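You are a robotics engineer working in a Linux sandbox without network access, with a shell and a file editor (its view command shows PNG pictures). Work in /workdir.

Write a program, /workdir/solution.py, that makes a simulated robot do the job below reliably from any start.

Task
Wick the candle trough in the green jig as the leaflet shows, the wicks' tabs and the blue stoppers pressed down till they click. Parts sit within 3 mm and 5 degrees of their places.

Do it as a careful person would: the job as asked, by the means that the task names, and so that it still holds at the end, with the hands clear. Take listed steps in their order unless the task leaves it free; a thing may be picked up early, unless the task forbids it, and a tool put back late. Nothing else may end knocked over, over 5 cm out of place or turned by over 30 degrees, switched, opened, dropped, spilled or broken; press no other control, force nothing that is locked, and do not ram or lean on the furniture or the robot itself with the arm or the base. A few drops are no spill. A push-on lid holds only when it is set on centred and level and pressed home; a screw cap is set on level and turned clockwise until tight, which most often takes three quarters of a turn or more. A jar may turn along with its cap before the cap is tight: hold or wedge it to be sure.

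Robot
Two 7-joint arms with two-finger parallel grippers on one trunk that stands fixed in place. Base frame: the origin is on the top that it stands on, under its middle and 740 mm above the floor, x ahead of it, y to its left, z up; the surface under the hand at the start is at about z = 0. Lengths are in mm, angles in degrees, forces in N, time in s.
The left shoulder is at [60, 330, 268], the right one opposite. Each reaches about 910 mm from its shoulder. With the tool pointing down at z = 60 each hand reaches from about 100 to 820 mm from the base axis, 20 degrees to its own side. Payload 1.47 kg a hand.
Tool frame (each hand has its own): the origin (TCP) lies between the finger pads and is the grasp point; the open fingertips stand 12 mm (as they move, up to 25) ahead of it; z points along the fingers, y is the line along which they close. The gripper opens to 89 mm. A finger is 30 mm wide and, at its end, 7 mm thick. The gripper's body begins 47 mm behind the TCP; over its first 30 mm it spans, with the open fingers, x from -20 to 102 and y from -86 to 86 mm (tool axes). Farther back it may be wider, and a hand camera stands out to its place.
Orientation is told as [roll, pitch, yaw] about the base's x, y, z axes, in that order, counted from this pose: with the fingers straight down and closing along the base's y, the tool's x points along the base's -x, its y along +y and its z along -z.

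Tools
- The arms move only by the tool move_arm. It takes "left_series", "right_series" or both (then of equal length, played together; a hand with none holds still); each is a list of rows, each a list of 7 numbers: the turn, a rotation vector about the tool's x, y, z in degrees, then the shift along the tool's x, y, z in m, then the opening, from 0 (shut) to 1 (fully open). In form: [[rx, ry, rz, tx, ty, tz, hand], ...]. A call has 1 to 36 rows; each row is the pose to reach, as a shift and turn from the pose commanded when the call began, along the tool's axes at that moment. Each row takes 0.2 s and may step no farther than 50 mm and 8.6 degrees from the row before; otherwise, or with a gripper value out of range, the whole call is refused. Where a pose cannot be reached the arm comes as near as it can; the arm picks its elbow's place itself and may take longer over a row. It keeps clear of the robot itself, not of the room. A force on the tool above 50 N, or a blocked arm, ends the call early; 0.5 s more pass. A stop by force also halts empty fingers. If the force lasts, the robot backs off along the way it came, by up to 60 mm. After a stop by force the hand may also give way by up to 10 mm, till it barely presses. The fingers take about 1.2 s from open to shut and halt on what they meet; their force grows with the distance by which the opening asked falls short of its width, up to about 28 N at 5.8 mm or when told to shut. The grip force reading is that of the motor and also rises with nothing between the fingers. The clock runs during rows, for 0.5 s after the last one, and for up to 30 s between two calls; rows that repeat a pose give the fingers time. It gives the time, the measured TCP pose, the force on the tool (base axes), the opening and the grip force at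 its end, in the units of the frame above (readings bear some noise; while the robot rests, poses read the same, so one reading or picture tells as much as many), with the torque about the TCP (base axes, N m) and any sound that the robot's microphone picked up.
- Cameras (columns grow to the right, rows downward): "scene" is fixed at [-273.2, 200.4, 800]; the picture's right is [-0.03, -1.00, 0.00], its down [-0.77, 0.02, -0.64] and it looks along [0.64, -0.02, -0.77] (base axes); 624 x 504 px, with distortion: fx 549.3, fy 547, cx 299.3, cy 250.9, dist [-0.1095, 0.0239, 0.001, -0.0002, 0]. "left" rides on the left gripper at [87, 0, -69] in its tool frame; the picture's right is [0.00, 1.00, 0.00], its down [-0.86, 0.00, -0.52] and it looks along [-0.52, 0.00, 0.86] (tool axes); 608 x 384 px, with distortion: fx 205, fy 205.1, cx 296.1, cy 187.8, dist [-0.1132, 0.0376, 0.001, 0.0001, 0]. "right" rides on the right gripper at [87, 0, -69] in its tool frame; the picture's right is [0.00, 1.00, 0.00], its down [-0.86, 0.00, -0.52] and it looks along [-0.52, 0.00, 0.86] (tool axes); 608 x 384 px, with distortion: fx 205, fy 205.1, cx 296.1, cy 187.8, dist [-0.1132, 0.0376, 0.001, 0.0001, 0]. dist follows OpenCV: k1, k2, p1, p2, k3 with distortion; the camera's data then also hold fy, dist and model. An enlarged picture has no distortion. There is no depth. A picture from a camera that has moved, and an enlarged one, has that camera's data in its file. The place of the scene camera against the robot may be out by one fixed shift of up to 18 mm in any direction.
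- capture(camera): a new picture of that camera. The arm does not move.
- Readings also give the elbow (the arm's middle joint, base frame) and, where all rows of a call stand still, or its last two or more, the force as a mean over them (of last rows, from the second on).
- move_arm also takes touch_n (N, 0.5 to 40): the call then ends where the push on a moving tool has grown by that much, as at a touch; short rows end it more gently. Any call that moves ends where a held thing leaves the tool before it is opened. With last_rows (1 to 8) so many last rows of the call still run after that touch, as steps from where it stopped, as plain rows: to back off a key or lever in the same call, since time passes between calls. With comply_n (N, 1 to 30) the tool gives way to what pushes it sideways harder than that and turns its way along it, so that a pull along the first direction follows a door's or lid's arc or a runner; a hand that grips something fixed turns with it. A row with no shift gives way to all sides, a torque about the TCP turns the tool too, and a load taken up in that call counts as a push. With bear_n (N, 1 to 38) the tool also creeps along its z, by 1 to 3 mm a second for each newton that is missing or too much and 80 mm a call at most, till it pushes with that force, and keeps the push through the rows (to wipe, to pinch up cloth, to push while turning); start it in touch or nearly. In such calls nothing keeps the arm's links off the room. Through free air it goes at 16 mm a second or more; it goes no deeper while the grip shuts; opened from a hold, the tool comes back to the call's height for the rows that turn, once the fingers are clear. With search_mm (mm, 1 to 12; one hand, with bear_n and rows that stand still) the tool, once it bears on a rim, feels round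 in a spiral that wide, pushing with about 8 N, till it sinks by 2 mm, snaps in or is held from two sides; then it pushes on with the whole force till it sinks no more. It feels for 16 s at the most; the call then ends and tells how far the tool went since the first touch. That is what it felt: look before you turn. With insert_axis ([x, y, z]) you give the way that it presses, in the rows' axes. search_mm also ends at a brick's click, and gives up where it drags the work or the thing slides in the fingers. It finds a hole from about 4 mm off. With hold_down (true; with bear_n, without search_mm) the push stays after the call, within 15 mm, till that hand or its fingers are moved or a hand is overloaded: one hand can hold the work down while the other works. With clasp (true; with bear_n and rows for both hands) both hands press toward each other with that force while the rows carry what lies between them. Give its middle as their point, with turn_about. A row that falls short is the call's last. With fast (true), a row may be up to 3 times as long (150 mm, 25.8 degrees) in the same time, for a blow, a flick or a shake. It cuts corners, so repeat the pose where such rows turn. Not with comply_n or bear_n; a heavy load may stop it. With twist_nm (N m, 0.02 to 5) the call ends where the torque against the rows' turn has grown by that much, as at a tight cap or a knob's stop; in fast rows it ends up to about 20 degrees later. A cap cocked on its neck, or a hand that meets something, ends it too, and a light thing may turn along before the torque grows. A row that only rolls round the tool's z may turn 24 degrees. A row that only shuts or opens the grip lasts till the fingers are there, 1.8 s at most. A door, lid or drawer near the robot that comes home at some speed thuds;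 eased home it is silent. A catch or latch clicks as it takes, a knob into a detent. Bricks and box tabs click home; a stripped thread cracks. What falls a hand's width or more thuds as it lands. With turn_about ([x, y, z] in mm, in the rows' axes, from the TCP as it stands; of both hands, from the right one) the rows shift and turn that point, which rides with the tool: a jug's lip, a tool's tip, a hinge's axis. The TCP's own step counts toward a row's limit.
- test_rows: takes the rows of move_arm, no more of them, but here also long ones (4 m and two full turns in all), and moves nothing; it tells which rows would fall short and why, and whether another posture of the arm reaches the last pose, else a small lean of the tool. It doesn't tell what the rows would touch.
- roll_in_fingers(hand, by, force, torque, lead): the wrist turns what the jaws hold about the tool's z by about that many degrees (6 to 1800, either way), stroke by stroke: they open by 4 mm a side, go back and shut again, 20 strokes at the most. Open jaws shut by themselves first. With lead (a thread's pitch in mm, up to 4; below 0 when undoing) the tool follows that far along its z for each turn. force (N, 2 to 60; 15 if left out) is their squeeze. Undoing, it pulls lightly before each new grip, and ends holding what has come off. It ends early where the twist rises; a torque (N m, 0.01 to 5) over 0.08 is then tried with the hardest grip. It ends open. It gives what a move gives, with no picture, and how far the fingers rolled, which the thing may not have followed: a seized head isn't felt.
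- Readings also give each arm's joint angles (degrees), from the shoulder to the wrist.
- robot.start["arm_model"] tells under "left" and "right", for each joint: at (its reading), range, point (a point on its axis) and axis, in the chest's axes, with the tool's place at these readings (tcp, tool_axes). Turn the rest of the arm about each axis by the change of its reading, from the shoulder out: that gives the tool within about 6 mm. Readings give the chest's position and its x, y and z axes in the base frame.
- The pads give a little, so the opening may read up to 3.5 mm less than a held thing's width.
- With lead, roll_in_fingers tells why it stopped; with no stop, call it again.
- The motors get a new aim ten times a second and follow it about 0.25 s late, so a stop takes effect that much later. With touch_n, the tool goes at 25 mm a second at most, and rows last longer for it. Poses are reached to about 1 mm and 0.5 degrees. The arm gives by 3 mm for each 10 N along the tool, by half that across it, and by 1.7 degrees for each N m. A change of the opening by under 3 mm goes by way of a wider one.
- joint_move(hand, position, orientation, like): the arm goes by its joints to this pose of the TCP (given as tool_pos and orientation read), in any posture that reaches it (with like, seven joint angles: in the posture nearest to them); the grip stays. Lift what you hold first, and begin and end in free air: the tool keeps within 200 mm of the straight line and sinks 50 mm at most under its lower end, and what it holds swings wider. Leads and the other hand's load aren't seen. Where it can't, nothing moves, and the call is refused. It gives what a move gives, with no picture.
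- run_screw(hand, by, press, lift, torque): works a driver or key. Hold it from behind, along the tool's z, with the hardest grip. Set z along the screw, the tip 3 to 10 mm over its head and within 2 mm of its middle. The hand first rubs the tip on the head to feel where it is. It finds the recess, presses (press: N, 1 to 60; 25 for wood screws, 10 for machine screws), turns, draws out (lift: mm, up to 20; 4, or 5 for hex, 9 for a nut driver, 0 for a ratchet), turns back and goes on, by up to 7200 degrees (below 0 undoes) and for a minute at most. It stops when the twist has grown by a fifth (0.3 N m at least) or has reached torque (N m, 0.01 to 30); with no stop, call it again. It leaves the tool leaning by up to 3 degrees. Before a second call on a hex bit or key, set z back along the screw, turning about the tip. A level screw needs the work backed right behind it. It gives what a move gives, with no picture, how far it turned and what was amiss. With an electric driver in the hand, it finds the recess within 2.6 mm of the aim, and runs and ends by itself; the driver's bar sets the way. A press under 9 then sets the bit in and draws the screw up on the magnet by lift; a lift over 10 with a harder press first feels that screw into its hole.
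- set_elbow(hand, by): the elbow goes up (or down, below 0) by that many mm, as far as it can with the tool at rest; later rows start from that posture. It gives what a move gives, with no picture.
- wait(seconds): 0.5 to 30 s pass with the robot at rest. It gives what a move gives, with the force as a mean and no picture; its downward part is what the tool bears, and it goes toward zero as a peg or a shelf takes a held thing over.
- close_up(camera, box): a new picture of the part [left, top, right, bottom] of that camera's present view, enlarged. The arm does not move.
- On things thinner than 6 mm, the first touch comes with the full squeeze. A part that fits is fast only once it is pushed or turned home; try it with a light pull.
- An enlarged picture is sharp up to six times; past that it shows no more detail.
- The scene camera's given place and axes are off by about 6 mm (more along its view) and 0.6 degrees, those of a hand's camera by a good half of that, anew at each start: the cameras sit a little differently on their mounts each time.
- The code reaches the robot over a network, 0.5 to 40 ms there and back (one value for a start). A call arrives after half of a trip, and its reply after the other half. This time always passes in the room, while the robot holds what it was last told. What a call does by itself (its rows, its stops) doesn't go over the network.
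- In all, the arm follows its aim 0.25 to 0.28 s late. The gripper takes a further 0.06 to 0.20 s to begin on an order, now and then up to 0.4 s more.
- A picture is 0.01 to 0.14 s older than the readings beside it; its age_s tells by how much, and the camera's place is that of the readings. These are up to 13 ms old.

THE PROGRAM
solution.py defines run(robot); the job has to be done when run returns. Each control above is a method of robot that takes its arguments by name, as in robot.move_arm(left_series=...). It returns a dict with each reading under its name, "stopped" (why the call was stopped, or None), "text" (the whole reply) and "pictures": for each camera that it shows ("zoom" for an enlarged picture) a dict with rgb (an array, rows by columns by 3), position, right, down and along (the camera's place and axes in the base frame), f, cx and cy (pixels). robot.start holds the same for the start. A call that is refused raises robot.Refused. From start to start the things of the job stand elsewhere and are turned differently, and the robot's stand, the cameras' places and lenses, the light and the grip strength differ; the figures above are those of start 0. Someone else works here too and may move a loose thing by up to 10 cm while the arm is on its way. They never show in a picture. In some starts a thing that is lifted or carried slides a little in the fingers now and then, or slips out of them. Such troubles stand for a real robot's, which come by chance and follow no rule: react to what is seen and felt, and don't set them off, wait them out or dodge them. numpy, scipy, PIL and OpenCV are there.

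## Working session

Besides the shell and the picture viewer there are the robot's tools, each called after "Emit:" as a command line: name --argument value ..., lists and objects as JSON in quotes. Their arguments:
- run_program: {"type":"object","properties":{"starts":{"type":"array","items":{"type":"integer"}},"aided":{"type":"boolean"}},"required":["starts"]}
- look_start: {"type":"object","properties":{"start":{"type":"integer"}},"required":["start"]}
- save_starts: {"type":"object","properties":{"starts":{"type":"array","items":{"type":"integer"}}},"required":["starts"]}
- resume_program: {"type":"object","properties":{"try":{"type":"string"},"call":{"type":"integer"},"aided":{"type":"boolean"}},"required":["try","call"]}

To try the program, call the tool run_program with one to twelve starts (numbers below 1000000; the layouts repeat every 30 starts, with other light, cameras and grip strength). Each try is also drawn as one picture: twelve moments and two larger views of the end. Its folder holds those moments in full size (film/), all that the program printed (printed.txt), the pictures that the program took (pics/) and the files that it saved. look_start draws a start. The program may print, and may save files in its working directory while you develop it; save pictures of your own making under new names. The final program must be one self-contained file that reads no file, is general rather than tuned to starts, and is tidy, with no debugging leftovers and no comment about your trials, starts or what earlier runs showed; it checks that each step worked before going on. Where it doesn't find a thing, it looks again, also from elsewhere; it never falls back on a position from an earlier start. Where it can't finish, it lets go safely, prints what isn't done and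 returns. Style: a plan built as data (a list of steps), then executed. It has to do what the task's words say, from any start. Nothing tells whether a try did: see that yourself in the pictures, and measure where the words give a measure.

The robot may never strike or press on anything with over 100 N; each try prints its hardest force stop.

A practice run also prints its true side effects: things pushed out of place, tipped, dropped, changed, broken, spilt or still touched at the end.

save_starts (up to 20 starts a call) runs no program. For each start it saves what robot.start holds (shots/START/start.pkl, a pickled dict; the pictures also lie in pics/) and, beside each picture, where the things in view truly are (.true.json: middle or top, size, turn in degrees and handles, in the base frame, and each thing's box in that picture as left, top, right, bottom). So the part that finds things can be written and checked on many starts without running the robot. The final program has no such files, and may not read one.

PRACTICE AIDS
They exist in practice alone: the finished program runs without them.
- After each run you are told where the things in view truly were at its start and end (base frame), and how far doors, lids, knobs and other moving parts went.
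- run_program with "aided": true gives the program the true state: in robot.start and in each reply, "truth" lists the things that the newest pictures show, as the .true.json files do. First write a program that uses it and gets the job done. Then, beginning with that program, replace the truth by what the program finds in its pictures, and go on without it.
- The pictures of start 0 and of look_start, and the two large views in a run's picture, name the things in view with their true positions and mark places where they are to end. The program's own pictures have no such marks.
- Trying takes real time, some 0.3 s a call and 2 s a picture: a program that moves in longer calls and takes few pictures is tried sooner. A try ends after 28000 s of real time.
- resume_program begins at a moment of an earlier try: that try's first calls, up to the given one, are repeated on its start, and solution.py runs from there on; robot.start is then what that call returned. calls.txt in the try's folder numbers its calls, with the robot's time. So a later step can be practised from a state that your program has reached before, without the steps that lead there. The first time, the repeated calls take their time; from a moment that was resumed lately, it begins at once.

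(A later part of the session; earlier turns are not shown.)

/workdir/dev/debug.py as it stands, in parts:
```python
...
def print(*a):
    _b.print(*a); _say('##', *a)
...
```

Emit:
run_program --starts '[424,425,426,427,428,429,437,447,431,467,439,477]'

```text
start 424: the program ran to its end; ended at 497 s after 374 calls; force stops 0; side effects: none; picture: runs/059_start424/film.png
truly, at the start (base frame, mm): candle trough middle [556.0, 303.0, 23.0], turned -110.0 degrees; centring bar middle [336.0, 450.0, 16.0], turned -121.0 degrees; trough wick middle [246.0, 45.0, 51.0], turned -159.0 degrees; wick stopper middle [123.0, 202.0, 18.0], turned -104.0 degrees; trough wick middle [204.0, 29.0, 51.0], turned -159.0 degrees; wick stopper middle [111.0, 159.0, 18.0], turned -104.0 degrees; trough wick middle [162.0, 13.0, 51.0], turned -159.0 degrees; wick stopper middle [99.0, 116.0, 18.0], turned -104.0 degrees; leaflet middle [520.0, -28.0, 133.0], turned -143.0 degrees; bar rest middle [325.0, 457.0, 6.0], turned -121.0 degrees; wick holder middle [204.0, 29.0, 7.0], turned -159.0 degrees
truly, at the end (base frame, mm): candle trough middle [328.0, 203.0, 35.0], turned -135.0 degrees; centring bar middle [328.0, 203.0, 62.0], turned -135.0 degrees; trough wick middle [289.0, 164.0, 62.0], turned -135.0 degrees; wick stopper middle [289.0, 164.0, 70.0], turned -127.0 degrees; trough wick middle [328.0, 203.0, 62.0], turned -135.0 degrees; wick stopper middle [328.0, 203.0, 70.0], turned -149.0 degrees; trough wick middle [367.0, 242.0, 62.0], turned -105.0 degrees; wick stopper middle [367.0, 242.0, 70.0], turned -55.0 degrees; wick holder middle [204.0, 30.0, 7.0], turned -158.0 degrees; stopper holder middle [110.0, 159.0, 7.0], turned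 -106.0 degrees; leaflet middle [520.0, -28.0, 133.0], turned -143.0 degrees; bar rest middle [325.0, 457.0, 6.0], turned -121.0 degrees
The trough is wicked.

start 425: the program ran to its end; ended at 481 s after 360 calls; force stops 0; side effects: none; picture: runs/059_start425/film.png
truly, at the start (base frame, mm): candle trough middle [606.0, 388.0, 23.0], turned -150.0 degrees; centring bar middle [354.0, 448.0, 16.0], turned -136.0 degrees; trough wick middle [255.0, 25.0, 51.0], turned -124.0 degrees; wick stopper middle [148.0, 216.0, 18.0], turned -112.0 degrees; trough wick middle [231.0, -12.0, 51.0], turned -124.0 degrees; wick stopper middle [130.0, 175.0, 18.0], turned -112.0 degrees; trough wick middle [206.0, -50.0, 51.0], turned -124.0 degrees; wick stopper middle [112.0, 134.0, 18.0], turned -112.0 degrees; leaflet middle [610.0, 29.0, 133.0], turned -132.0 degrees; wick holder middle [231.0, -12.0, 7.0], turned -124.0 degrees; bar rest middle [345.0, 458.0, 6.0], turned -136.0 degrees; stopper holder middle [130.0, 175.0, 7.0], turned -114.0 degrees
truly, at the end (base frame, mm): candle trough middle [328.0, 204.0, 35.0], turned -135.0 degrees; centring bar middle [327.0, 203.0, 62.0], turned -135.0 degrees; trough wick middle [289.0, 164.0, 62.0], turned -105.0 degrees; wick stopper middle [289.0, 164.0, 70.0], turned -126.0 degrees; trough wick middle [328.0, 204.0, 62.0], turned -75.0 degrees; wick stopper middle [327.0, 203.0, 70.0], turned -133.0 degrees; trough wick middle [366.0, 243.0, 62.0], turned -75.0 degrees; wick stopper middle [366.0, 242.0, 70.0], turned -77.0 degrees; stopper holder middle [130.0, 175.0, 7.0], turned -114.0 degrees; wick holder middle [230.0, -12.0, 7.0], turned -123.0 degrees; leaflet middle [610.0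, 29.0, 133.0], turned -132.0 degrees; bar rest middle [345.0, 458.0, 6.0], turned -136.0 degrees
The trough is wicked.

start 426: the program ran to its end; ended at 534 s after 396 calls; force stops 0; side effects: none; picture: runs/059_start426/film.png
truly, at the start (base frame, mm): candle trough middle [590.0, 341.0, 23.0], turned -115.0 degrees; centring bar middle [378.0, 487.0, 16.0], turned -103.0 degrees; trough wick middle [214.0, 41.0, 51.0], turned -114.0 degrees; wick stopper middle [151.0, 177.0, 18.0], turned -164.0 degrees; trough wick middle [195.0, -1.0, 51.0], turned -114.0 degrees; wick stopper middle [107.0, 166.0, 18.0], turned -164.0 degrees; trough wick middle [177.0, -42.0, 51.0], turned -114.0 degrees; wick stopper middle [64.0, 155.0, 18.0], turned -164.0 degrees; leaflet middle [488.0, -34.0, 133.0], turned -146.0 degrees; bar rest middle [365.0, 490.0, 6.0], turned -103.0 degrees; wick holder middle [195.0, -1.0, 7.0], turned -114.0 degrees; stopper holder middle [107.0, 166.0, 7.0], turned -166.0 degrees
truly, at the end (base frame, mm): candle trough middle [328.0, 203.0, 35.0], turned -135.0 degrees; centring bar middle [327.0, 203.0, 62.0], turned -135.0 degrees; trough wick middle [289.0, 165.0, 62.0], turned -75.0 degrees; wick stopper middle [288.0, 164.0, 70.0], turned -167.0 degrees; trough wick middle [328.0, 203.0, 62.0], turned -75.0 degrees; wick stopper middle [327.0, 203.0, 70.0], turned -155.0 degrees; trough wick middle [367.0, 242.0, 62.0], turned -45.0 degrees; wick stopper middle [366.0, 242.0, 70.0], turned -166.0 degrees; stopper holder middle [107.0, 166.0, 7.0], turned -166.0 degrees; leaflet middle [488.0, -34.0, 133.0], turned -146.0 degrees; wick holder middle [195.0, 0.0, 7.0], turned -114.0 degrees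; bar rest middle [365.0, 490.0, 6.0], turned -103.0 degrees
The trough is wicked.

start 427: the program ran to its end; ended at 628 s after 471 calls; force stops 0; side effects: none; picture: runs/059_start427/film.png
truly, at the start (base frame, mm): candle trough middle [431.0, 208.0, 23.0], turned -134.0 degrees; centring bar middle [256.0, 272.0, 16.0], turned -144.0 degrees; trough wick middle [111.0, -140.0, 51.0], turned -171.0 degrees; wick stopper middle [-65.0, -82.0, 18.0], turned -135.0 degrees; trough wick middle [66.0, -148.0, 51.0], turned -171.0 degrees; wick stopper middle [-99.0, -113.0, 18.0], turned -135.0 degrees; trough wick middle [22.0, -155.0, 51.0], turned -171.0 degrees; wick stopper middle [-132.0, -143.0, 18.0], turned -135.0 degrees; leaflet middle [429.0, -55.0, 133.0], turned -133.0 degrees; bar rest middle [248.0, 282.0, 6.0], turned -144.0 degrees; wick holder middle [66.0, -148.0, 7.0], turned -171.0 degrees
truly, at the end (base frame, mm): candle trough middle [186.0, 61.0, 35.0], turned -135.0 degrees; centring bar middle [186.0, 61.0, 62.0], turned -135.0 degrees; trough wick middle [147.0, 22.0, 62.0], turned -165.0 degrees; wick stopper middle [147.0, 22.0, 70.0], turned -139.0 degrees; trough wick middle [186.0, 61.0, 62.0], turned -135.0 degrees; wick stopper middle [186.0, 61.0, 70.0], turned 180.0 degrees; trough wick middle [225.0, 100.0, 62.0], turned -135.0 degrees; wick stopper middle [225.0, 100.0, 70.0], turned 174.0 degrees; leaflet middle [429.0, -55.0, 133.0], turned -133.0 degrees; wick holder middle [66.0, -146.0, 7.0], turned -171.0 degrees; bar rest middle [248.0, 282.0, 6.0], turned -144.0 degrees; stopper holder middle [-98.0, -113.0, 7.0], turned -137.0 degrees
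The trough is wicked.

start 428: the program ran to its end; ended at 466 s after 343 calls; force stops 0; side effects: none; picture: runs/059_start428/film.png
truly, at the start (base frame, mm): candle trough middle [633.0, 340.0, 23.0], turned -111.0 degrees; centring bar middle [475.0, 478.0, 16.0], turned -123.0 degrees; trough wick middle [205.0, -33.0, 51.0], turned -165.0 degrees; wick stopper middle [139.0, 170.0, 18.0], turned -161.0 degrees; trough wick middle [162.0, -45.0, 51.0], turned -165.0 degrees; wick stopper middle [96.0, 157.0, 18.0], turned -161.0 degrees; trough wick middle [118.0, -56.0, 51.0], turned -165.0 degrees; wick stopper middle [53.0, 144.0, 18.0], turned -161.0 degrees; leaflet middle [621.0, 57.0, 133.0], turned -134.0 degrees; wick holder middle [162.0, -45.0, 7.0], turned -165.0 degrees; bar rest middle [464.0, 485.0, 6.0], turned -123.0 degrees; stopper holder middle [96.0, 157.0, 7.0], turned -163.0 degrees
truly, at the end (base frame, mm): candle trough middle [328.0, 203.0, 35.0], turned -135.0 degrees; centring bar middle [328.0, 203.0, 62.0], turned -135.0 degrees; trough wick middle [289.0, 164.0, 62.0], turned -135.0 degrees; wick stopper middle [289.0, 164.0, 70.0], turned 144.0 degrees; trough wick middle [328.0, 203.0, 62.0], turned -105.0 degrees; wick stopper middle [328.0, 203.0, 70.0], turned 147.0 degrees; trough wick middle [367.0, 242.0, 62.0], turned -105.0 degrees; wick stopper middle [367.0, 242.0, 70.0], turned -94.0 degrees; stopper holder middle [96.0, 157.0, 7.0], turned -163.0 degrees; leaflet middle [621.0, 57.0, 133.0], turned -134.0 degrees; wick holder middle [162.0, -44.0, 7.0], turned -165.0 degrees; bar rest middle [464.0, 485.0, 6.0], turned -123.0 degrees
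The trough is wicked.

start 429: the program ran to its end; ended at 524 s after 409 calls; force stops 0; side effects: none; picture: runs/059_start429/film.png
truly, at the start (base frame, mm): candle trough middle [518.0, 281.0, 23.0], turned -128.0 degrees; centring bar middle [365.0, 459.0, 16.0], turned -152.0 degrees; trough wick middle [246.0, 41.0, 51.0], turned -161.0 degrees; wick stopper middle [169.0, 163.0, 18.0], turned -144.0 degrees; trough wick middle [203.0, 26.0, 51.0], turned -161.0 degrees; wick stopper middle [132.0, 138.0, 18.0], turned -144.0 degrees; trough wick middle [161.0, 11.0, 51.0], turned -161.0 degrees; wick stopper middle [94.0, 113.0, 18.0], turned -144.0 degrees; leaflet middle [524.0, -28.0, 133.0], turned -140.0 degrees; bar rest middle [359.0, 470.0, 6.0], turned -152.0 degrees; wick holder middle [203.0, 26.0, 7.0], turned -161.0 degrees; stopper holder middle [132.0, 138.0, 7.0], turned -146.0 degrees
truly, at the end (base frame, mm): candle trough middle [327.0, 203.0, 35.0], turned -135.0 degrees; centring bar middle [327.0, 203.0, 62.0], turned -135.0 degrees; trough wick middle [289.0, 164.0, 62.0], turned -135.0 degrees; wick stopper middle [289.0, 164.0, 70.0], turned -148.0 degrees; trough wick middle [327.0, 203.0, 62.0], turned -135.0 degrees; wick stopper middle [327.0, 203.0, 70.0], turned -87.0 degrees; trough wick middle [366.0, 242.0, 62.0], turned -105.0 degrees; wick stopper middle [366.0, 242.0, 70.0], turned -77.0 degrees; stopper holder middle [132.0, 138.0, 7.0], turned -146.0 degrees; wick holder middle [203.0, 27.0, 7.0], turned -160.0 degrees; leaflet middle [524.0, -28.0, 133.0], turned -140.0 degrees; bar rest middle [359.0, 470.0, 6.0], turned -152.0 degrees
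The trough is wicked.

start 437: the program ran to its end; ended at 459 s after 347 calls; force stops 0; side effects: none; picture: runs/059_start437/film.png
truly, at the start (base frame, mm): candle trough middle [338.0, 321.0, 23.0], turned -79.0 degrees; centring bar middle [185.0, 419.0, 16.0], turned -93.0 degrees; trough wick middle [214.0, -141.0, 51.0], turned -55.0 degrees; wick stopper middle [37.0, -110.0, 18.0], turned -72.0 degrees; trough wick middle [240.0, -177.0, 51.0], turned -55.0 degrees; wick stopper middle [49.0, -153.0, 18.0], turned -72.0 degrees; trough wick middle [266.0, -214.0, 51.0], turned -55.0 degrees; wick stopper middle [62.0, -196.0, 18.0], turned -72.0 degrees; leaflet middle [516.0, 49.0, 133.0], turned -86.0 degrees; wick holder middle [240.0, -177.0, 7.0], turned -55.0 degrees
truly, at the end (base frame, mm): candle trough middle [188.0, 75.0, 35.0], turned -90.0 degrees; centring bar middle [188.0, 75.0, 62.0], turned 90.0 degrees; trough wick middle [188.0, 20.0, 62.0], turned -60.0 degrees; wick stopper middle [188.0, 20.0, 70.0], turned -37.0 degrees; trough wick middle [188.0, 75.0, 62.0], turned -60.0 degrees; wick stopper middle [188.0, 75.0, 70.0], turned -8.0 degrees; trough wick middle [188.0, 130.0, 62.0], turned -30.0 degrees; wick stopper middle [188.0, 130.0, 70.0], turned -107.0 degrees; leaflet middle [516.0, 49.0, 133.0], turned -86.0 degrees; wick holder middle [239.0, -177.0, 7.0], turned -55.0 degrees; stopper holder middle [49.0, -153.0, 7.0], turned -74.0 degrees; bar rest middle [172.0, 420.0, 6.0], turned -93.0 degrees
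The trough is wicked.

start 447: the program ran to its end; ended at 506 s after 372 calls; force stops 0; side effects: none; picture: runs/059_start447/film.png
truly, at the start (base frame, mm): candle trough middle [562.0, 342.0, 23.0], turned -149.0 degrees; centring bar middle [388.0, 494.0, 16.0], turned -132.0 degrees; trough wick middle [203.0, -25.0, 51.0], turned -151.0 degrees; wick stopper middle [104.0, 227.0, 18.0], turned -119.0 degrees; trough wick middle [163.0, -47.0, 51.0], turned -151.0 degrees; wick stopper middle [81.0, 188.0, 18.0], turned -119.0 degrees; wick stopper middle [57.0, 150.0, 18.0], turned -119.0 degrees; bar rest middle [378.0, 503.0, 6.0], turned -132.0 degrees; leaflet middle [624.0, 67.0, 133.0], turned -140.0 degrees; wick holder middle [163.0, -47.0, 7.0], turned -151.0 degrees
truly, at the end (base frame, mm): candle trough middle [328.0, 203.0, 35.0], turned -135.0 degrees; centring bar middle [328.0, 203.0, 62.0], turned -135.0 degrees; trough wick middle [289.0, 164.0, 62.0], turned -135.0 degrees; wick stopper middle [289.0, 164.0, 70.0], turned -135.0 degrees; trough wick middle [328.0, 203.0, 62.0], turned -105.0 degrees; wick stopper middle [328.0, 203.0, 70.0], turned -151.0 degrees; trough wick middle [367.0, 242.0, 62.0], turned -105.0 degrees; wick stopper middle [367.0, 242.0, 70.0], turned -164.0 degrees; stopper holder middle [80.0, 188.0, 7.0], turned -121.0 degrees; wick holder middle [163.0, -46.0, 7.0], turned -151.0 degrees; leaflet middle [624.0, 67.0, 133.0], turned -140.0 degrees; bar rest middle [378.0, 503.0, 6.0], turned -132.0 degrees
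The trough is wicked.

start 431: the program ran to its end; ended at 491 s after 388 calls; force stops 0; side effects: none; picture: runs/059_start431/film.png
truly, at the start (base frame, mm): candle trough middle [537.0, 310.0, 23.0], turned -146.0 degrees; centring bar middle [353.0, 418.0, 16.0], turned -142.0 degrees; trough wick middle [237.0, -48.0, 51.0], turned -131.0 degrees; wick stopper middle [169.0, 131.0, 18.0], turned -99.0 degrees; trough wick middle [207.0, -81.0, 51.0], turned -131.0 degrees; wick stopper middle [160.0, 87.0, 18.0], turned -99.0 degrees; trough wick middle [177.0, -115.0, 51.0], turned -131.0 degrees; wick stopper middle [151.0, 43.0, 18.0], turned -99.0 degrees; leaflet middle [593.0, 56.0, 133.0], turned -137.0 degrees; wick holder middle [207.0, -81.0, 7.0], turned -131.0 degrees; stopper holder middle [160.0, 87.0, 7.0], turned -102.0 degrees; bar rest middle [344.0, 428.0, 6.0], turned -142.0 degrees
truly, at the end (base frame, mm): candle trough middle [328.0, 204.0, 35.0], turned -135.0 degrees; centring bar middle [328.0, 203.0, 62.0], turned -135.0 degrees; trough wick middle [289.0, 165.0, 62.0], turned -105.0 degrees; wick stopper middle [289.0, 165.0, 70.0], turned -95.0 degrees; trough wick middle [328.0, 204.0, 62.0], turned -75.0 degrees; wick stopper middle [328.0, 203.0, 70.0], turned -85.0 degrees; trough wick middle [367.0, 242.0, 62.0], turned -75.0 degrees; wick stopper middle [367.0, 242.0, 70.0], turned -61.0 degrees; stopper holder middle [160.0, 88.0, 7.0], turned -102.0 degrees; bar rest middle [344.0, 428.0, 6.0], turned -142.0 degrees; leaflet middle [593.0, 56.0, 133.0], turned -137.0 degrees; wick holder middle [207.0, -81.0, 7.0], turned -131.0 degrees
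The trough is wicked.

start 467: the program ran to its end; ended at 469 s after 353 calls; force stops 0; side effects: none; picture: runs/059_start467/film.png
truly, at the start (base frame, mm): candle trough middle [339.0, 321.0, 23.0], turned -79.0 degrees; centring bar middle [185.0, 419.0, 16.0], turned -93.0 degrees; trough wick middle [214.0, -141.0, 51.0], turned -55.0 degrees; wick stopper middle [37.0, -110.0, 18.0], turned -72.0 degrees; trough wick middle [240.0, -178.0, 51.0], turned -55.0 degrees; wick stopper middle [49.0, -153.0, 18.0], turned -72.0 degrees; trough wick middle [266.0, -214.0, 51.0], turned -55.0 degrees; wick stopper middle [62.0, -197.0, 18.0], turned -72.0 degrees; leaflet middle [516.0, 49.0, 133.0], turned -86.0 degrees; wick holder middle [240.0, -178.0, 7.0], turned -55.0 degrees
truly, at the end (base frame, mm): candle trough middle [188.0, 75.0, 35.0], turned -90.0 degrees; centring bar middle [188.0, 75.0, 62.0], turned 90.0 degrees; trough wick middle [187.0, 20.0, 62.0], turned -60.0 degrees; wick stopper middle [188.0, 20.0, 70.0], turned -49.0 degrees; trough wick middle [188.0, 75.0, 62.0], turned -60.0 degrees; wick stopper middle [188.0, 75.0, 70.0], turned -8.0 degrees; trough wick middle [188.0, 130.0, 62.0], turned -30.0 degrees; wick stopper middle [188.0, 130.0, 70.0], turned -98.0 degrees; leaflet middle [516.0, 49.0, 133.0], turned -86.0 degrees; wick holder middle [239.0, -176.0, 7.0], turned -55.0 degrees; stopper holder middle [50.0, -152.0, 7.0], turned -74.0 degrees; bar rest middle [172.0, 420.0, 6.0], turned -93.0 degrees
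The trough is wicked.

start 439: the program ran to its end; ended at 463 s after 344 calls; force stops 0; side effects: none; picture: runs/059_start439/film.png
truly, at the start (base frame, mm): candle trough middle [552.0, 368.0, 23.0], turned -121.0 degrees; centring bar middle [447.0, 527.0, 16.0], turned -117.0 degrees; trough wick middle [249.0, 24.0, 51.0], turned -147.0 degrees; wick stopper middle [105.0, 145.0, 18.0], turned -115.0 degrees; trough wick middle [211.0, -1.0, 51.0], turned -147.0 degrees; wick stopper middle [84.0, 105.0, 18.0], turned -115.0 degrees; trough wick middle [173.0, -26.0, 51.0], turned -147.0 degrees; wick stopper middle [63.0, 65.0, 18.0], turned -115.0 degrees; leaflet middle [532.0, 36.0, 133.0], turned -121.0 degrees; bar rest middle [435.0, 533.0, 6.0], turned -117.0 degrees; wick holder middle [211.0, -1.0, 7.0], turned -147.0 degrees
truly, at the end (base frame, mm): candle trough middle [327.0, 204.0, 35.0], turned -135.0 degrees; centring bar middle [328.0, 204.0, 62.0], turned -135.0 degrees; trough wick middle [289.0, 165.0, 62.0], turned -135.0 degrees; wick stopper middle [289.0, 165.0, 70.0], turned -53.0 degrees; trough wick middle [327.0, 204.0, 62.0], turned -105.0 degrees; wick stopper middle [328.0, 204.0, 70.0], turned -61.0 degrees; trough wick middle [366.0, 243.0, 62.0], turned -105.0 degrees; wick stopper middle [366.0, 243.0, 70.0], turned -63.0 degrees; leaflet middle [532.0, 36.0, 133.0], turned -121.0 degrees; wick holder middle [211.0, -1.0, 7.0], turned -147.0 degrees; stopper holder middle [85.0, 105.0, 7.0], turned -118.0 degrees; bar rest middle [435.0, 533.0, 6.0], turned -117.0 degrees
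The trough is wicked.

start 477: the program ran to its end; ended at 530 s after 396 calls; force stops 0; side effects: none; picture: runs/059_start477/film.png
truly, at the start (base frame, mm): candle trough middle [562.0, 342.0, 23.0], turned -149.0 degrees; centring bar middle [388.0, 494.0, 16.0], turned -132.0 degrees; trough wick middle [203.0, -25.0, 51.0], turned -151.0 degrees; wick stopper middle [104.0, 227.0, 18.0], turned -119.0 degrees; trough wick middle [163.0, -47.0, 51.0], turned -151.0 degrees; wick stopper middle [81.0, 188.0, 18.0], turned -119.0 degrees; trough wick middle [124.0, -69.0, 51.0], turned -151.0 degrees; wick stopper middle [57.0, 150.0, 18.0], turned -119.0 degrees; leaflet middle [624.0, 67.0, 133.0], turned -140.0 degrees; bar rest middle [378.0, 503.0, 6.0], turned -132.0 degrees
truly, at the end (base frame, mm): candle trough middle [328.0, 203.0, 35.0], turned -135.0 degrees; centring bar middle [328.0, 203.0, 62.0], turned -135.0 degrees; trough wick middle [289.0, 164.0, 62.0], turned -135.0 degrees; wick stopper middle [289.0, 164.0, 70.0], turned -140.0 degrees; trough wick middle [328.0, 203.0, 62.0], turned -105.0 degrees; wick stopper middle [328.0, 203.0, 70.0], turned -166.0 degrees; trough wick middle [367.0, 242.0, 62.0], turned -105.0 degrees; wick stopper middle [367.0, 242.0, 70.0], turned -166.0 degrees; stopper holder middle [80.0, 188.0, 7.0], turned -121.0 degrees; leaflet middle [624.0, 67.0, 133.0], turned -140.0 degrees; wick holder middle [163.0, -47.0, 7.0], turned -151.0 degrees; bar rest middle [378.0, 503.0, 6.0], turned -132.0 degrees
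The trough is wicked.
```

```bash
cd /workdir && cmp solution.py runs/059_start477/solution.py && echo "same as tested build" && cp solution.py /tmp/final_059.py && rm -rf /tmp/parts_059 && cp -r parts /tmp/parts_059; wc -l solution.py; grep -nE "open\(|pickle|truth|import |print\(" solution.py; grep -n "#" solution.py | grep -v -- "-------" | cut -c1-170
```

```text
same as tested build
1759 solution.py
5:import itertools
6:import re
7:from collections import Counter, namedtuple
9:import cv2
10:import numpy as np
11:from scipy.sparse.csgraph import dijkstra
12:from scipy.spatial.distance import cdist
13:from scipy.spatial.transform import Rotation
1722:            print(f"{trouble}; trying again")
1745:            print(trouble)
1756:        print(f"Not seen in place: {', '.join(thing.name for thing in amiss)}" if amiss else "The trough is wicked.")
1758:        print(f"Stopped, as {trouble}. Not done: {', '.join(step.part for step in undone(cell)) or 'the last check'}")
99:WOOD_CHROMA = np.array([0.35, -0.36])  # log(red / green), log(blue / green) of the bench top
210:# Patches are (colour, height, weight, rectangles as x, y, length, width); a negative weight asks for wood.
298:SEATS = (-55, 0, 55)  # where the rings, the wicks and the bar's holes lie along the jig
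299:SLOTS = (-45, 0, 45)  # where the parts stand along their holders
310:FACE = pose((0, -96, 0), (61, 0, 0))  # the leaflet's face, from its lower edge
313:# A shape is a list of layers (colour, convex parts, parts that hide them), with its origin in the middle of its foot.
314:# The colour None stands for any edge, a leading minus for a hole in that colour.
406:FLAT = (20, 20, 0, 0, 0, 10)  # how far a thing that lies flat may be from a guess: shifts, then turns
409:BLOOM = 0.15  # how much larger or smaller than it is a thing may look
467:Space = namedtuple("Space", "large small")  # solids to keep well away from, and solids that the fingers work among
492:# The robot's fixed parts: the mast with its foot, plate and head, and the feet of the arms.
498:# Balls that fill the links of an upright arm: link, ahead of its foot, towards the mast, height, radius.
672:                    if min(a, b) > 1:  # so that the search moves on to other postures
858:# width: between the fingers; opening: to take it; release: to let it go; floor: height of the fingertips over its foot;
859:# turns: in how many steps it may be turned; spots: x, y at which it may be taken when it stands; pinches: where on its
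860:# axis it may be taken when it has fallen over; balls: x, y, z, radius that fill it.
1086:LIFT = 115.0  # a part is taken from this far above
1087:CLEAR = 128.0  # the height of a part's foot at which it passes over the wicks
1088:STEADY = (2, 0.7, 0.15, 0.2, 0.3, 0.2)  # how well a held part's pose is known: along the pads, across them, up
1089:UNSTEADY = (1, 0.7, 1, 0.5, 2, 0.5)  # the same for one that had fallen over
1090:SLIDING = (0.6, 0.7, 6, 0.3, 3, 0.3)  # and how it may sink and swing between the pads
1092:Hold = namedtuple("Hold", "cost kind spot tool")  # tool: the tool's pose in the part's own frame
1190:        if len(views) > 1:  # from a single side, a wick may not stand out against its holder
1241:    thing.in_hand[1, 3] = inv(hold.tool)[1, 3]  # the fingers have centred it
1244:    if thing.long:  # a long part that hangs askew must not be carried over the jig
1271:    # Its outline doesn't show against a fellow, so those count as if they stood in front of it.
1304:ASLANT = (10, 10, 10, 0, 10, 10)  # a long part may have come down with one end on something
1464:NUDGES = ((0, 0), (0, 0), (1.3, 0), (-1.3, 0), (0, 1.3), (0, -1.3), (2.6, 0), (-2.6, 0))  # along the tool's x and y
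1540:            if match > 0.55 + 0.15 * apart(tip, plumb):  # a poor match far off may be the lettering on the bar
1594:            if part in stoppers or not cell.all("bar", "seated"):  # the bar keeps a wick from getting away
1621:# A part goes to x, z of its base. Gates are the heights of its foot at which it passes something tight on the way.
1670:        thing.state, thing.mishaps = "lost", thing.mishaps + 3  # it may have settled otherwise by now
```

Emit:
run_program --starts '[510,511,512,513,514,515,516,518,520,523,526,532]'

```text
start 510: the program ran to its end; ended at 576 s after 429 calls; force stops 0; side effects: none; picture: runs/060_start510/film.png
truly, at the start (base frame, mm): candle trough middle [565.0, 360.0, 23.0], turned -95.0 degrees; centring bar middle [376.0, 417.0, 16.0], turned -140.0 degrees; trough wick middle [160.0, 1.0, 51.0], turned -109.0 degrees; wick stopper middle [147.0, 175.0, 18.0], turned -130.0 degrees; trough wick middle [146.0, -41.0, 51.0], turned -109.0 degrees; wick stopper middle [117.0, 142.0, 18.0], turned -130.0 degrees; trough wick middle [131.0, -84.0, 51.0], turned -109.0 degrees; wick stopper middle [87.0, 109.0, 18.0], turned -130.0 degrees; leaflet middle [429.0, -7.0, 133.0], turned -138.0 degrees; bar rest middle [368.0, 427.0, 6.0], turned -140.0 degrees; wick holder middle [146.0, -41.0, 7.0], turned -109.0 degrees
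truly, at the end (base frame, mm): candle trough middle [327.0, 203.0, 35.0], turned -135.0 degrees; centring bar middle [327.0, 203.0, 62.0], turned -135.0 degrees; trough wick middle [366.0, 242.0, 62.0], turned -45.0 degrees; wick stopper middle [366.0, 241.0, 70.0], turned -143.0 degrees; trough wick middle [327.0, 203.0, 62.0], turned -45.0 degrees; wick stopper middle [327.0, 203.0, 70.0], turned -71.0 degrees; trough wick middle [288.0, 164.0, 62.0], turned -45.0 degrees; wick stopper middle [288.0, 164.0, 70.0], turned -121.0 degrees; leaflet middle [429.0, -7.0, 133.0], turned -138.0 degrees; bar rest middle [368.0, 427.0, 6.0], turned -140.0 degrees; stopper holder middle [116.0, 142.0, 7.0], turned -132.0 degrees; wick holder middle [146.0, -41.0, 7.0], turned -109.0 degrees
the trough left the fingers; trying again
The trough is wicked.

start 511: the program ran to its end; ended at 652 s after 483 calls; force stops 0; side effects: none; picture: runs/060_start511/film.png
truly, at the start (base frame, mm): candle trough middle [169.0, 25.0, 23.0], turned -29.0 degrees; centring bar middle [-12.0, -117.0, 16.0], turned -49.0 degrees; trough wick middle [542.0, -268.0, 51.0], turned -65.0 degrees; wick stopper middle [232.0, -387.0, 18.0], turned -7.0 degrees; trough wick middle [561.0, -309.0, 51.0], turned -65.0 degrees; wick stopper middle [276.0, -394.0, 18.0], turned -7.0 degrees; trough wick middle [580.0, -350.0, 51.0], turned -65.0 degrees; wick stopper middle [321.0, -401.0, 18.0], turned -7.0 degrees; leaflet middle [548.0, 20.0, 133.0], turned -48.0 degrees; wick holder middle [561.0, -309.0, 7.0], turned -65.0 degrees; stopper holder middle [276.0, -394.0, 7.0], turned -9.0 degrees
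truly, at the end (base frame, mm): candle trough middle [292.0, -168.0, 35.0], turned -45.0 degrees; centring bar middle [292.0, -168.0, 62.0], turned -45.0 degrees; trough wick middle [330.0, -207.0, 62.0], turned -45.0 degrees; wick stopper middle [331.0, -207.0, 70.0], turned -4.0 degrees; trough wick middle [292.0, -168.0, 62.0], turned -45.0 degrees; wick stopper middle [292.0, -168.0, 70.0], turned 21.0 degrees; trough wick middle [253.0, -129.0, 62.0], turned -80.0 degrees; wick stopper middle [253.0, -129.0, 70.0], turned 143.0 degrees; stopper holder middle [276.0, -394.0, 7.0], turned -9.0 degrees; leaflet middle [548.0, 20.0, 133.0], turned -48.0 degrees; wick holder middle [561.0, -309.0, 7.0], turned -65.0 degrees; bar rest middle [-22.0, -126.0, 6.0], turned -49.0 degrees
the wick left the fingers; trying again
The trough is wicked.

start 512: the program ran to its end; ended at 524 s after 402 calls; force stops 0; side effects: none; picture: runs/060_start512/film.png
truly, at the start (base frame, mm): candle trough middle [576.0, 392.0, 23.0], turned -155.0 degrees; centring bar middle [434.0, 446.0, 16.0], turned -136.0 degrees; trough wick middle [268.0, 47.0, 51.0], turned -141.0 degrees; wick stopper middle [134.0, 235.0, 18.0], turned -107.0 degrees; trough wick middle [234.0, 19.0, 51.0], turned -141.0 degrees; wick stopper middle [119.0, 193.0, 18.0], turned -107.0 degrees; trough wick middle [199.0, -10.0, 51.0], turned -141.0 degrees; wick stopper middle [105.0, 150.0, 18.0], turned -107.0 degrees; leaflet middle [554.0, -8.0, 133.0], turned -145.0 degrees; bar rest middle [425.0, 455.0, 6.0], turned -136.0 degrees; wick holder middle [234.0, 19.0, 7.0], turned -141.0 degrees
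truly, at the end (base frame, mm): candle trough middle [327.0, 203.0, 35.0], turned -135.0 degrees; centring bar middle [327.0, 203.0, 62.0], turned -135.0 degrees; trough wick middle [288.0, 164.0, 62.0], turned -135.0 degrees; wick stopper middle [288.0, 164.0, 70.0], turned -115.0 degrees; trough wick middle [327.0, 203.0, 62.0], turned -105.0 degrees; wick stopper middle [327.0, 203.0, 70.0], turned -126.0 degrees; trough wick middle [366.0, 242.0, 62.0], turned -105.0 degrees; wick stopper middle [366.0, 242.0, 70.0], turned -54.0 degrees; wick holder middle [233.0, 20.0, 7.0], turned -141.0 degrees; stopper holder middle [120.0, 193.0, 7.0], turned -109.0 degrees; leaflet middle [554.0, -8.0, 133.0], turned -145.0 degrees; bar rest middle [425.0, 455.0, 6.0], turned -136.0 degrees
The trough is wicked.

start 513: the program ran to its end; ended at 482 s after 370 calls; force stops 0; side effects: none; picture: runs/060_start513/film.png
truly, at the start (base frame, mm): candle trough middle [620.0, 303.0, 23.0], turned -112.0 degrees; centring bar middle [472.0, 490.0, 16.0], turned -144.0 degrees; trough wick middle [184.0, 15.0, 51.0], turned -136.0 degrees; wick stopper middle [163.0, 131.0, 18.0], turned -155.0 degrees; trough wick middle [152.0, -17.0, 51.0], turned -136.0 degrees; wick stopper middle [121.0, 113.0, 18.0], turned -155.0 degrees; trough wick middle [120.0, -48.0, 51.0], turned -136.0 degrees; wick stopper middle [80.0, 96.0, 18.0], turned -155.0 degrees; leaflet middle [459.0, -23.0, 133.0], turned -122.0 degrees; bar rest middle [464.0, 500.0, 6.0], turned -144.0 degrees
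truly, at the end (base frame, mm): candle trough middle [327.0, 203.0, 35.0], turned -135.0 degrees; centring bar middle [327.0, 204.0, 62.0], turned -135.0 degrees; trough wick middle [288.0, 165.0, 62.0], turned -105.0 degrees; wick stopper middle [288.0, 165.0, 70.0], turned -116.0 degrees; trough wick middle [327.0, 203.0, 62.0], turned -106.0 degrees; wick stopper middle [327.0, 204.0, 70.0], turned -128.0 degrees; trough wick middle [366.0, 242.0, 62.0], turned -76.0 degrees; wick stopper middle [366.0, 242.0, 70.0], turned -56.0 degrees; leaflet middle [459.0, -23.0, 133.0], turned -122.0 degrees; stopper holder middle [121.0, 113.0, 7.0], turned -157.0 degrees; wick holder middle [151.0, -16.0, 7.0], turned -136.0 degrees; bar rest middle [464.0, 500.0, 6.0], turned -144.0 degrees
The trough is wicked.

start 514: the program ran to its end; ended at 519 s after 391 calls; force stops 0; side effects: none; picture: runs/060_start514/film.png
truly, at the start (base frame, mm): candle trough middle [556.0, 303.0, 23.0], turned -110.0 degrees; centring bar middle [336.0, 450.0, 16.0], turned -121.0 degrees; trough wick middle [246.0, 45.0, 51.0], turned -159.0 degrees; wick stopper middle [123.0, 202.0, 18.0], turned -104.0 degrees; trough wick middle [204.0, 29.0, 51.0], turned -159.0 degrees; wick stopper middle [111.0, 159.0, 18.0], turned -104.0 degrees; trough wick middle [162.0, 13.0, 51.0], turned -159.0 degrees; wick stopper middle [99.0, 116.0, 18.0], turned -104.0 degrees; leaflet middle [520.0, -28.0, 133.0], turned -143.0 degrees; bar rest middle [325.0, 457.0, 6.0], turned -121.0 degrees; wick holder middle [204.0, 29.0, 7.0], turned -159.0 degrees
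truly, at the end (base frame, mm): candle trough middle [327.0, 203.0, 35.0], turned -135.0 degrees; centring bar middle [327.0, 203.0, 62.0], turned -135.0 degrees; trough wick middle [289.0, 164.0, 62.0], turned -135.0 degrees; wick stopper middle [288.0, 164.0, 70.0], turned -117.0 degrees; trough wick middle [327.0, 203.0, 62.0], turned -135.0 degrees; wick stopper middle [327.0, 203.0, 70.0], turned -160.0 degrees; trough wick middle [366.0, 242.0, 62.0], turned -105.0 degrees; wick stopper middle [366.0, 242.0, 70.0], turned -10.0 degrees; wick holder middle [203.0, 30.0, 7.0], turned -159.0 degrees; stopper holder middle [111.0, 159.0, 7.0], turned -106.0 degrees; leaflet middle [520.0, -28.0, 133.0], turned -143.0 degrees; bar rest middle [325.0, 457.0, 6.0], turned -121.0 degrees
The trough is wicked.

start 515: the program ran to its end; ended at 476 s after 360 calls; force stops 0; side effects: none; picture: runs/060_start515/film.png
truly, at the start (base frame, mm): candle trough middle [606.0, 388.0, 23.0], turned -150.0 degrees; centring bar middle [354.0, 448.0, 16.0], turned -136.0 degrees; trough wick middle [255.0, 25.0, 51.0], turned -124.0 degrees; wick stopper middle [148.0, 216.0, 18.0], turned -112.0 degrees; trough wick middle [231.0, -12.0, 51.0], turned -124.0 degrees; wick stopper middle [130.0, 175.0, 18.0], turned -112.0 degrees; trough wick middle [206.0, -50.0, 51.0], turned -124.0 degrees; wick stopper middle [112.0, 134.0, 18.0], turned -112.0 degrees; leaflet middle [610.0, 29.0, 133.0], turned -132.0 degrees; wick holder middle [231.0, -12.0, 7.0], turned -124.0 degrees; bar rest middle [345.0, 458.0, 6.0], turned -136.0 degrees
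truly, at the end (base frame, mm): candle trough middle [328.0, 203.0, 35.0], turned -135.0 degrees; centring bar middle [328.0, 203.0, 62.0], turned -135.0 degrees; trough wick middle [289.0, 164.0, 62.0], turned -105.0 degrees; wick stopper middle [289.0, 164.0, 70.0], turned -93.0 degrees; trough wick middle [328.0, 203.0, 62.0], turned -75.0 degrees; wick stopper middle [328.0, 203.0, 70.0], turned -127.0 degrees; trough wick middle [366.0, 242.0, 62.0], turned -75.0 degrees; wick stopper middle [367.0, 242.0, 70.0], turned -45.0 degrees; stopper holder middle [130.0, 175.0, 7.0], turned -114.0 degrees; wick holder middle [230.0, -11.0, 7.0], turned -124.0 degrees; leaflet middle [610.0, 29.0, 133.0], turned -132.0 degrees; bar rest middle [345.0, 458.0, 6.0], turned -136.0 degrees
The trough is wicked.

start 516: the program ran to its end; ended at 473 s after 347 calls; force stops 0; side effects: none; picture: runs/060_start516/film.png
truly, at the start (base frame, mm): candle trough middle [590.0, 341.0, 23.0], turned -115.0 degrees; centring bar middle [378.0, 487.0, 16.0], turned -103.0 degrees; trough wick middle [214.0, 41.0, 51.0], turned -114.0 degrees; wick stopper middle [151.0, 177.0, 18.0], turned -164.0 degrees; trough wick middle [195.0, -1.0, 51.0], turned -114.0 degrees; wick stopper middle [107.0, 166.0, 18.0], turned -164.0 degrees; trough wick middle [177.0, -42.0, 51.0], turned -114.0 degrees; wick stopper middle [64.0, 155.0, 18.0], turned -164.0 degrees; leaflet middle [488.0, -34.0, 133.0], turned -146.0 degrees; bar rest middle [365.0, 490.0, 6.0], turned -103.0 degrees
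truly, at the end (base frame, mm): candle trough middle [328.0, 203.0, 35.0], turned -135.0 degrees; centring bar middle [328.0, 203.0, 62.0], turned -135.0 degrees; trough wick middle [289.0, 164.0, 62.0], turned -75.0 degrees; wick stopper middle [289.0, 164.0, 70.0], turned 177.0 degrees; trough wick middle [328.0, 203.0, 62.0], turned -75.0 degrees; wick stopper middle [328.0, 203.0, 70.0], turned 132.0 degrees; trough wick middle [366.0, 242.0, 62.0], turned -45.0 degrees; wick stopper middle [366.0, 242.0, 70.0], turned -174.0 degrees; leaflet middle [488.0, -34.0, 133.0], turned -146.0 degrees; stopper holder middle [107.0, 166.0, 7.0], turned -166.0 degrees; wick holder middle [195.0, 0.0, 7.0], turned -114.0 degrees; bar rest middle [365.0, 490.0, 6.0], turned -103.0 degrees
The trough is wicked.

start 518: the program ran to its end; ended at 591 s after 443 calls; force stops 0; side effects: none; picture: runs/060_start518/film.png
truly, at the start (base frame, mm): candle trough middle [633.0, 340.0, 23.0], turned -111.0 degrees; centring bar middle [475.0, 478.0, 16.0], turned -123.0 degrees; trough wick middle [205.0, -33.0, 51.0], turned -165.0 degrees; wick stopper middle [139.0, 170.0, 18.0], turned -161.0 degrees; trough wick middle [162.0, -45.0, 51.0], turned -165.0 degrees; wick stopper middle [96.0, 157.0, 18.0], turned -161.0 degrees; trough wick middle [118.0, -56.0, 51.0], turned -165.0 degrees; wick stopper middle [53.0, 144.0, 18.0], turned -161.0 degrees; leaflet middle [621.0, 57.0, 133.0], turned -134.0 degrees; bar rest middle [464.0, 485.0, 6.0], turned -123.0 degrees; wick holder middle [162.0, -45.0, 7.0], turned -165.0 degrees
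truly, at the end (base frame, mm): candle trough middle [328.0, 203.0, 35.0], turned -135.0 degrees; centring bar middle [328.0, 203.0, 62.0], turned -135.0 degrees; trough wick middle [289.0, 164.0, 62.0], turned -165.0 degrees; wick stopper middle [289.0, 164.0, 70.0], turned 157.0 degrees; trough wick middle [328.0, 203.0, 62.0], turned -165.0 degrees; wick stopper middle [328.0, 203.0, 70.0], turned 148.0 degrees; trough wick middle [367.0, 242.0, 62.0], turned -180.0 degrees; wick stopper middle [367.0, 242.0, 70.0], turned -176.0 degrees; stopper holder middle [96.0, 157.0, 7.0], turned -163.0 degrees; leaflet middle [621.0, 57.0, 133.0], turned -134.0 degrees; wick holder middle [161.0, -46.0, 7.0], turned -165.0 degrees; bar rest middle [464.0, 485.0, 6.0], turned -123.0 degrees
the wick left the fingers; trying again
The trough is wicked.

start 520: the program ran to its end; ended at 534 s after 406 calls; force stops 0; side effects: none; picture: runs/060_start520/film.png
truly, at the start (base frame, mm): candle trough middle [577.0, 396.0, 23.0], turned -151.0 degrees; centring bar middle [381.0, 482.0, 16.0], turned -154.0 degrees; trough wick middle [244.0, -42.0, 51.0], turned -168.0 degrees; trough wick middle [200.0, -52.0, 51.0], turned -168.0 degrees; trough wick middle [156.0, -62.0, 51.0], turned -168.0 degrees; leaflet middle [581.0, 103.0, 133.0], turned -139.0 degrees; bar rest middle [375.0, 494.0, 6.0], turned -154.0 degrees; wick holder middle [200.0, -52.0, 7.0], turned -168.0 degrees
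truly, at the end (base frame, mm): candle trough middle [327.0, 203.0, 35.0], turned -134.0 degrees; centring bar middle [327.0, 203.0, 62.0], turned -135.0 degrees; trough wick middle [289.0, 164.0, 62.0], turned -135.0 degrees; wick stopper middle [289.0, 164.0, 70.0], turned -100.0 degrees; trough wick middle [327.0, 203.0, 62.0], turned -135.0 degrees; wick stopper middle [327.0, 203.0, 70.0], turned -161.0 degrees; trough wick middle [366.0, 242.0, 62.0], turned -105.0 degrees; wick stopper middle [366.0, 242.0, 70.0], turned -145.0 degrees; leaflet middle [581.0, 103.0, 133.0], turned -139.0 degrees; stopper holder middle [104.0, 193.0, 7.0], turned -137.0 degrees; wick holder middle [200.0, -52.0, 7.0], turned -168.0 degrees; bar rest middle [375.0, 494.0, 6.0], turned -154.0 degrees
The trough is wicked.

start 523: the program ran to its end; ended at 481 s after 343 calls; force stops 0; side effects: none; picture: runs/060_start523/film.png
truly, at the start (base frame, mm): candle trough middle [111.0, 80.0, 23.0], turned -61.0 degrees; centring bar middle [10.0, -139.0, 16.0], turned -41.0 degrees; trough wick middle [518.0, -329.0, 51.0], turned -53.0 degrees; wick stopper middle [415.0, -383.0, 18.0], turned -53.0 degrees; trough wick middle [544.0, -365.0, 51.0], turned -53.0 degrees; wick stopper middle [440.0, -420.0, 18.0], turned -53.0 degrees; trough wick middle [571.0, -401.0, 51.0], turned -53.0 degrees; wick stopper middle [466.0, -457.0, 18.0], turned -53.0 degrees; leaflet middle [489.0, -36.0, 133.0], turned -32.0 degrees; stopper holder middle [440.0, -420.0, 7.0], turned -55.0 degrees; wick holder middle [544.0, -365.0, 7.0], turned -53.0 degrees
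truly, at the end (base frame, mm): candle trough middle [291.0, -168.0, 35.0], turned 135.0 degrees; centring bar middle [292.0, -168.0, 62.0], turned -45.0 degrees; trough wick middle [253.0, -129.0, 62.0], turned -15.0 degrees; wick stopper middle [253.0, -129.0, 70.0], turned -14.0 degrees; trough wick middle [291.0, -168.0, 62.0], turned -15.0 degrees; wick stopper middle [292.0, -168.0, 70.0], turned -19.0 degrees; trough wick middle [330.0, -207.0, 62.0], turned -15.0 degrees; wick stopper middle [330.0, -207.0, 70.0], turned -13.0 degrees; leaflet middle [489.0, -36.0, 133.0], turned -32.0 degrees; stopper holder middle [440.0, -420.0, 7.0], turned -55.0 degrees; bar rest middle [2.0, -149.0, 6.0], turned -41.0 degrees; wick holder middle [544.0, -365.0, 7.0], turned -53.0 degrees
The trough is wicked.

start 526: the program ran to its end; ended at 484 s after 362 calls; force stops 0; side effects: none; picture: runs/060_start526/film.png
truly, at the start (base frame, mm): candle trough middle [460.0, 275.0, 23.0], turned -140.0 degrees; centring bar middle [389.0, 429.0, 16.0], turned -140.0 degrees; trough wick middle [136.0, -97.0, 51.0], turned -143.0 degrees; wick stopper middle [-5.0, 112.0, 18.0], turned -136.0 degrees; trough wick middle [100.0, -124.0, 51.0], turned -143.0 degrees; wick stopper middle [-38.0, 82.0, 18.0], turned -136.0 degrees; trough wick middle [64.0, -151.0, 51.0], turned -143.0 degrees; wick stopper middle [-72.0, 52.0, 18.0], turned -136.0 degrees; leaflet middle [469.0, -37.0, 133.0], turned -146.0 degrees; bar rest middle [381.0, 439.0, 6.0], turned -140.0 degrees; wick holder middle [100.0, -124.0, 7.0], turned -143.0 degrees
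truly, at the end (base frame, mm): candle trough middle [256.0, 132.0, 35.0], turned -135.0 degrees; centring bar middle [256.0, 132.0, 62.0], turned -135.0 degrees; trough wick middle [217.0, 93.0, 62.0], turned -135.0 degrees; wick stopper middle [217.0, 93.0, 70.0], turned -77.0 degrees; trough wick middle [256.0, 132.0, 62.0], turned -105.0 degrees; wick stopper middle [256.0, 132.0, 70.0], turned -27.0 degrees; trough wick middle [295.0, 171.0, 62.0], turned -75.0 degrees; wick stopper middle [295.0, 171.0, 70.0], turned -29.0 degrees; leaflet middle [469.0, -37.0, 133.0], turned -146.0 degrees; stopper holder middle [-38.0, 82.0, 7.0], turned -138.0 degrees; wick holder middle [100.0, -123.0, 7.0], turned -144.0 degrees; bar rest middle [381.0, 439.0, 6.0], turned -140.0 degrees
The trough is wicked.

start 532: the program ran to its end; ended at 517 s after 384 calls; force stops 0; side effects: none; picture: runs/060_start532/film.png
truly, at the start (base frame, mm): candle trough middle [547.0, 394.0, 23.0], turned -136.0 degrees; centring bar middle [327.0, 427.0, 16.0], turned -171.0 degrees; trough wick middle [182.0, 38.0, 51.0], turned -129.0 degrees; wick stopper middle [104.0, 197.0, 18.0], turned -103.0 degrees; trough wick middle [154.0, 3.0, 51.0], turned -129.0 degrees; wick stopper middle [92.0, 154.0, 18.0], turned -103.0 degrees; wick stopper middle [80.0, 111.0, 18.0], turned -103.0 degrees; leaflet middle [452.0, -1.0, 133.0], turned -152.0 degrees; bar rest middle [325.0, 440.0, 6.0], turned -171.0 degrees; wick holder middle [154.0, 3.0, 7.0], turned -129.0 degrees
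truly, at the end (base frame, mm): candle trough middle [327.0, 203.0, 35.0], turned -135.0 degrees; centring bar middle [327.0, 202.0, 62.0], turned -135.0 degrees; trough wick middle [288.0, 164.0, 62.0], turned -105.0 degrees; wick stopper middle [288.0, 164.0, 70.0], turned -178.0 degrees; trough wick middle [327.0, 203.0, 62.0], turned -75.0 degrees; wick stopper middle [327.0, 202.0, 70.0], turned -135.0 degrees; trough wick middle [366.0, 241.0, 62.0], turned -75.0 degrees; wick stopper middle [366.0, 241.0, 70.0], turned -59.0 degrees; leaflet middle [452.0, -1.0, 133.0], turned -152.0 degrees; stopper holder middle [92.0, 153.0, 7.0], turned -106.0 degrees; wick holder middle [153.0, 3.0, 7.0], turned -129.0 degrees; bar rest middle [325.0, 440.0, 6.0], turned -171.0 degrees
The trough is wicked.
```

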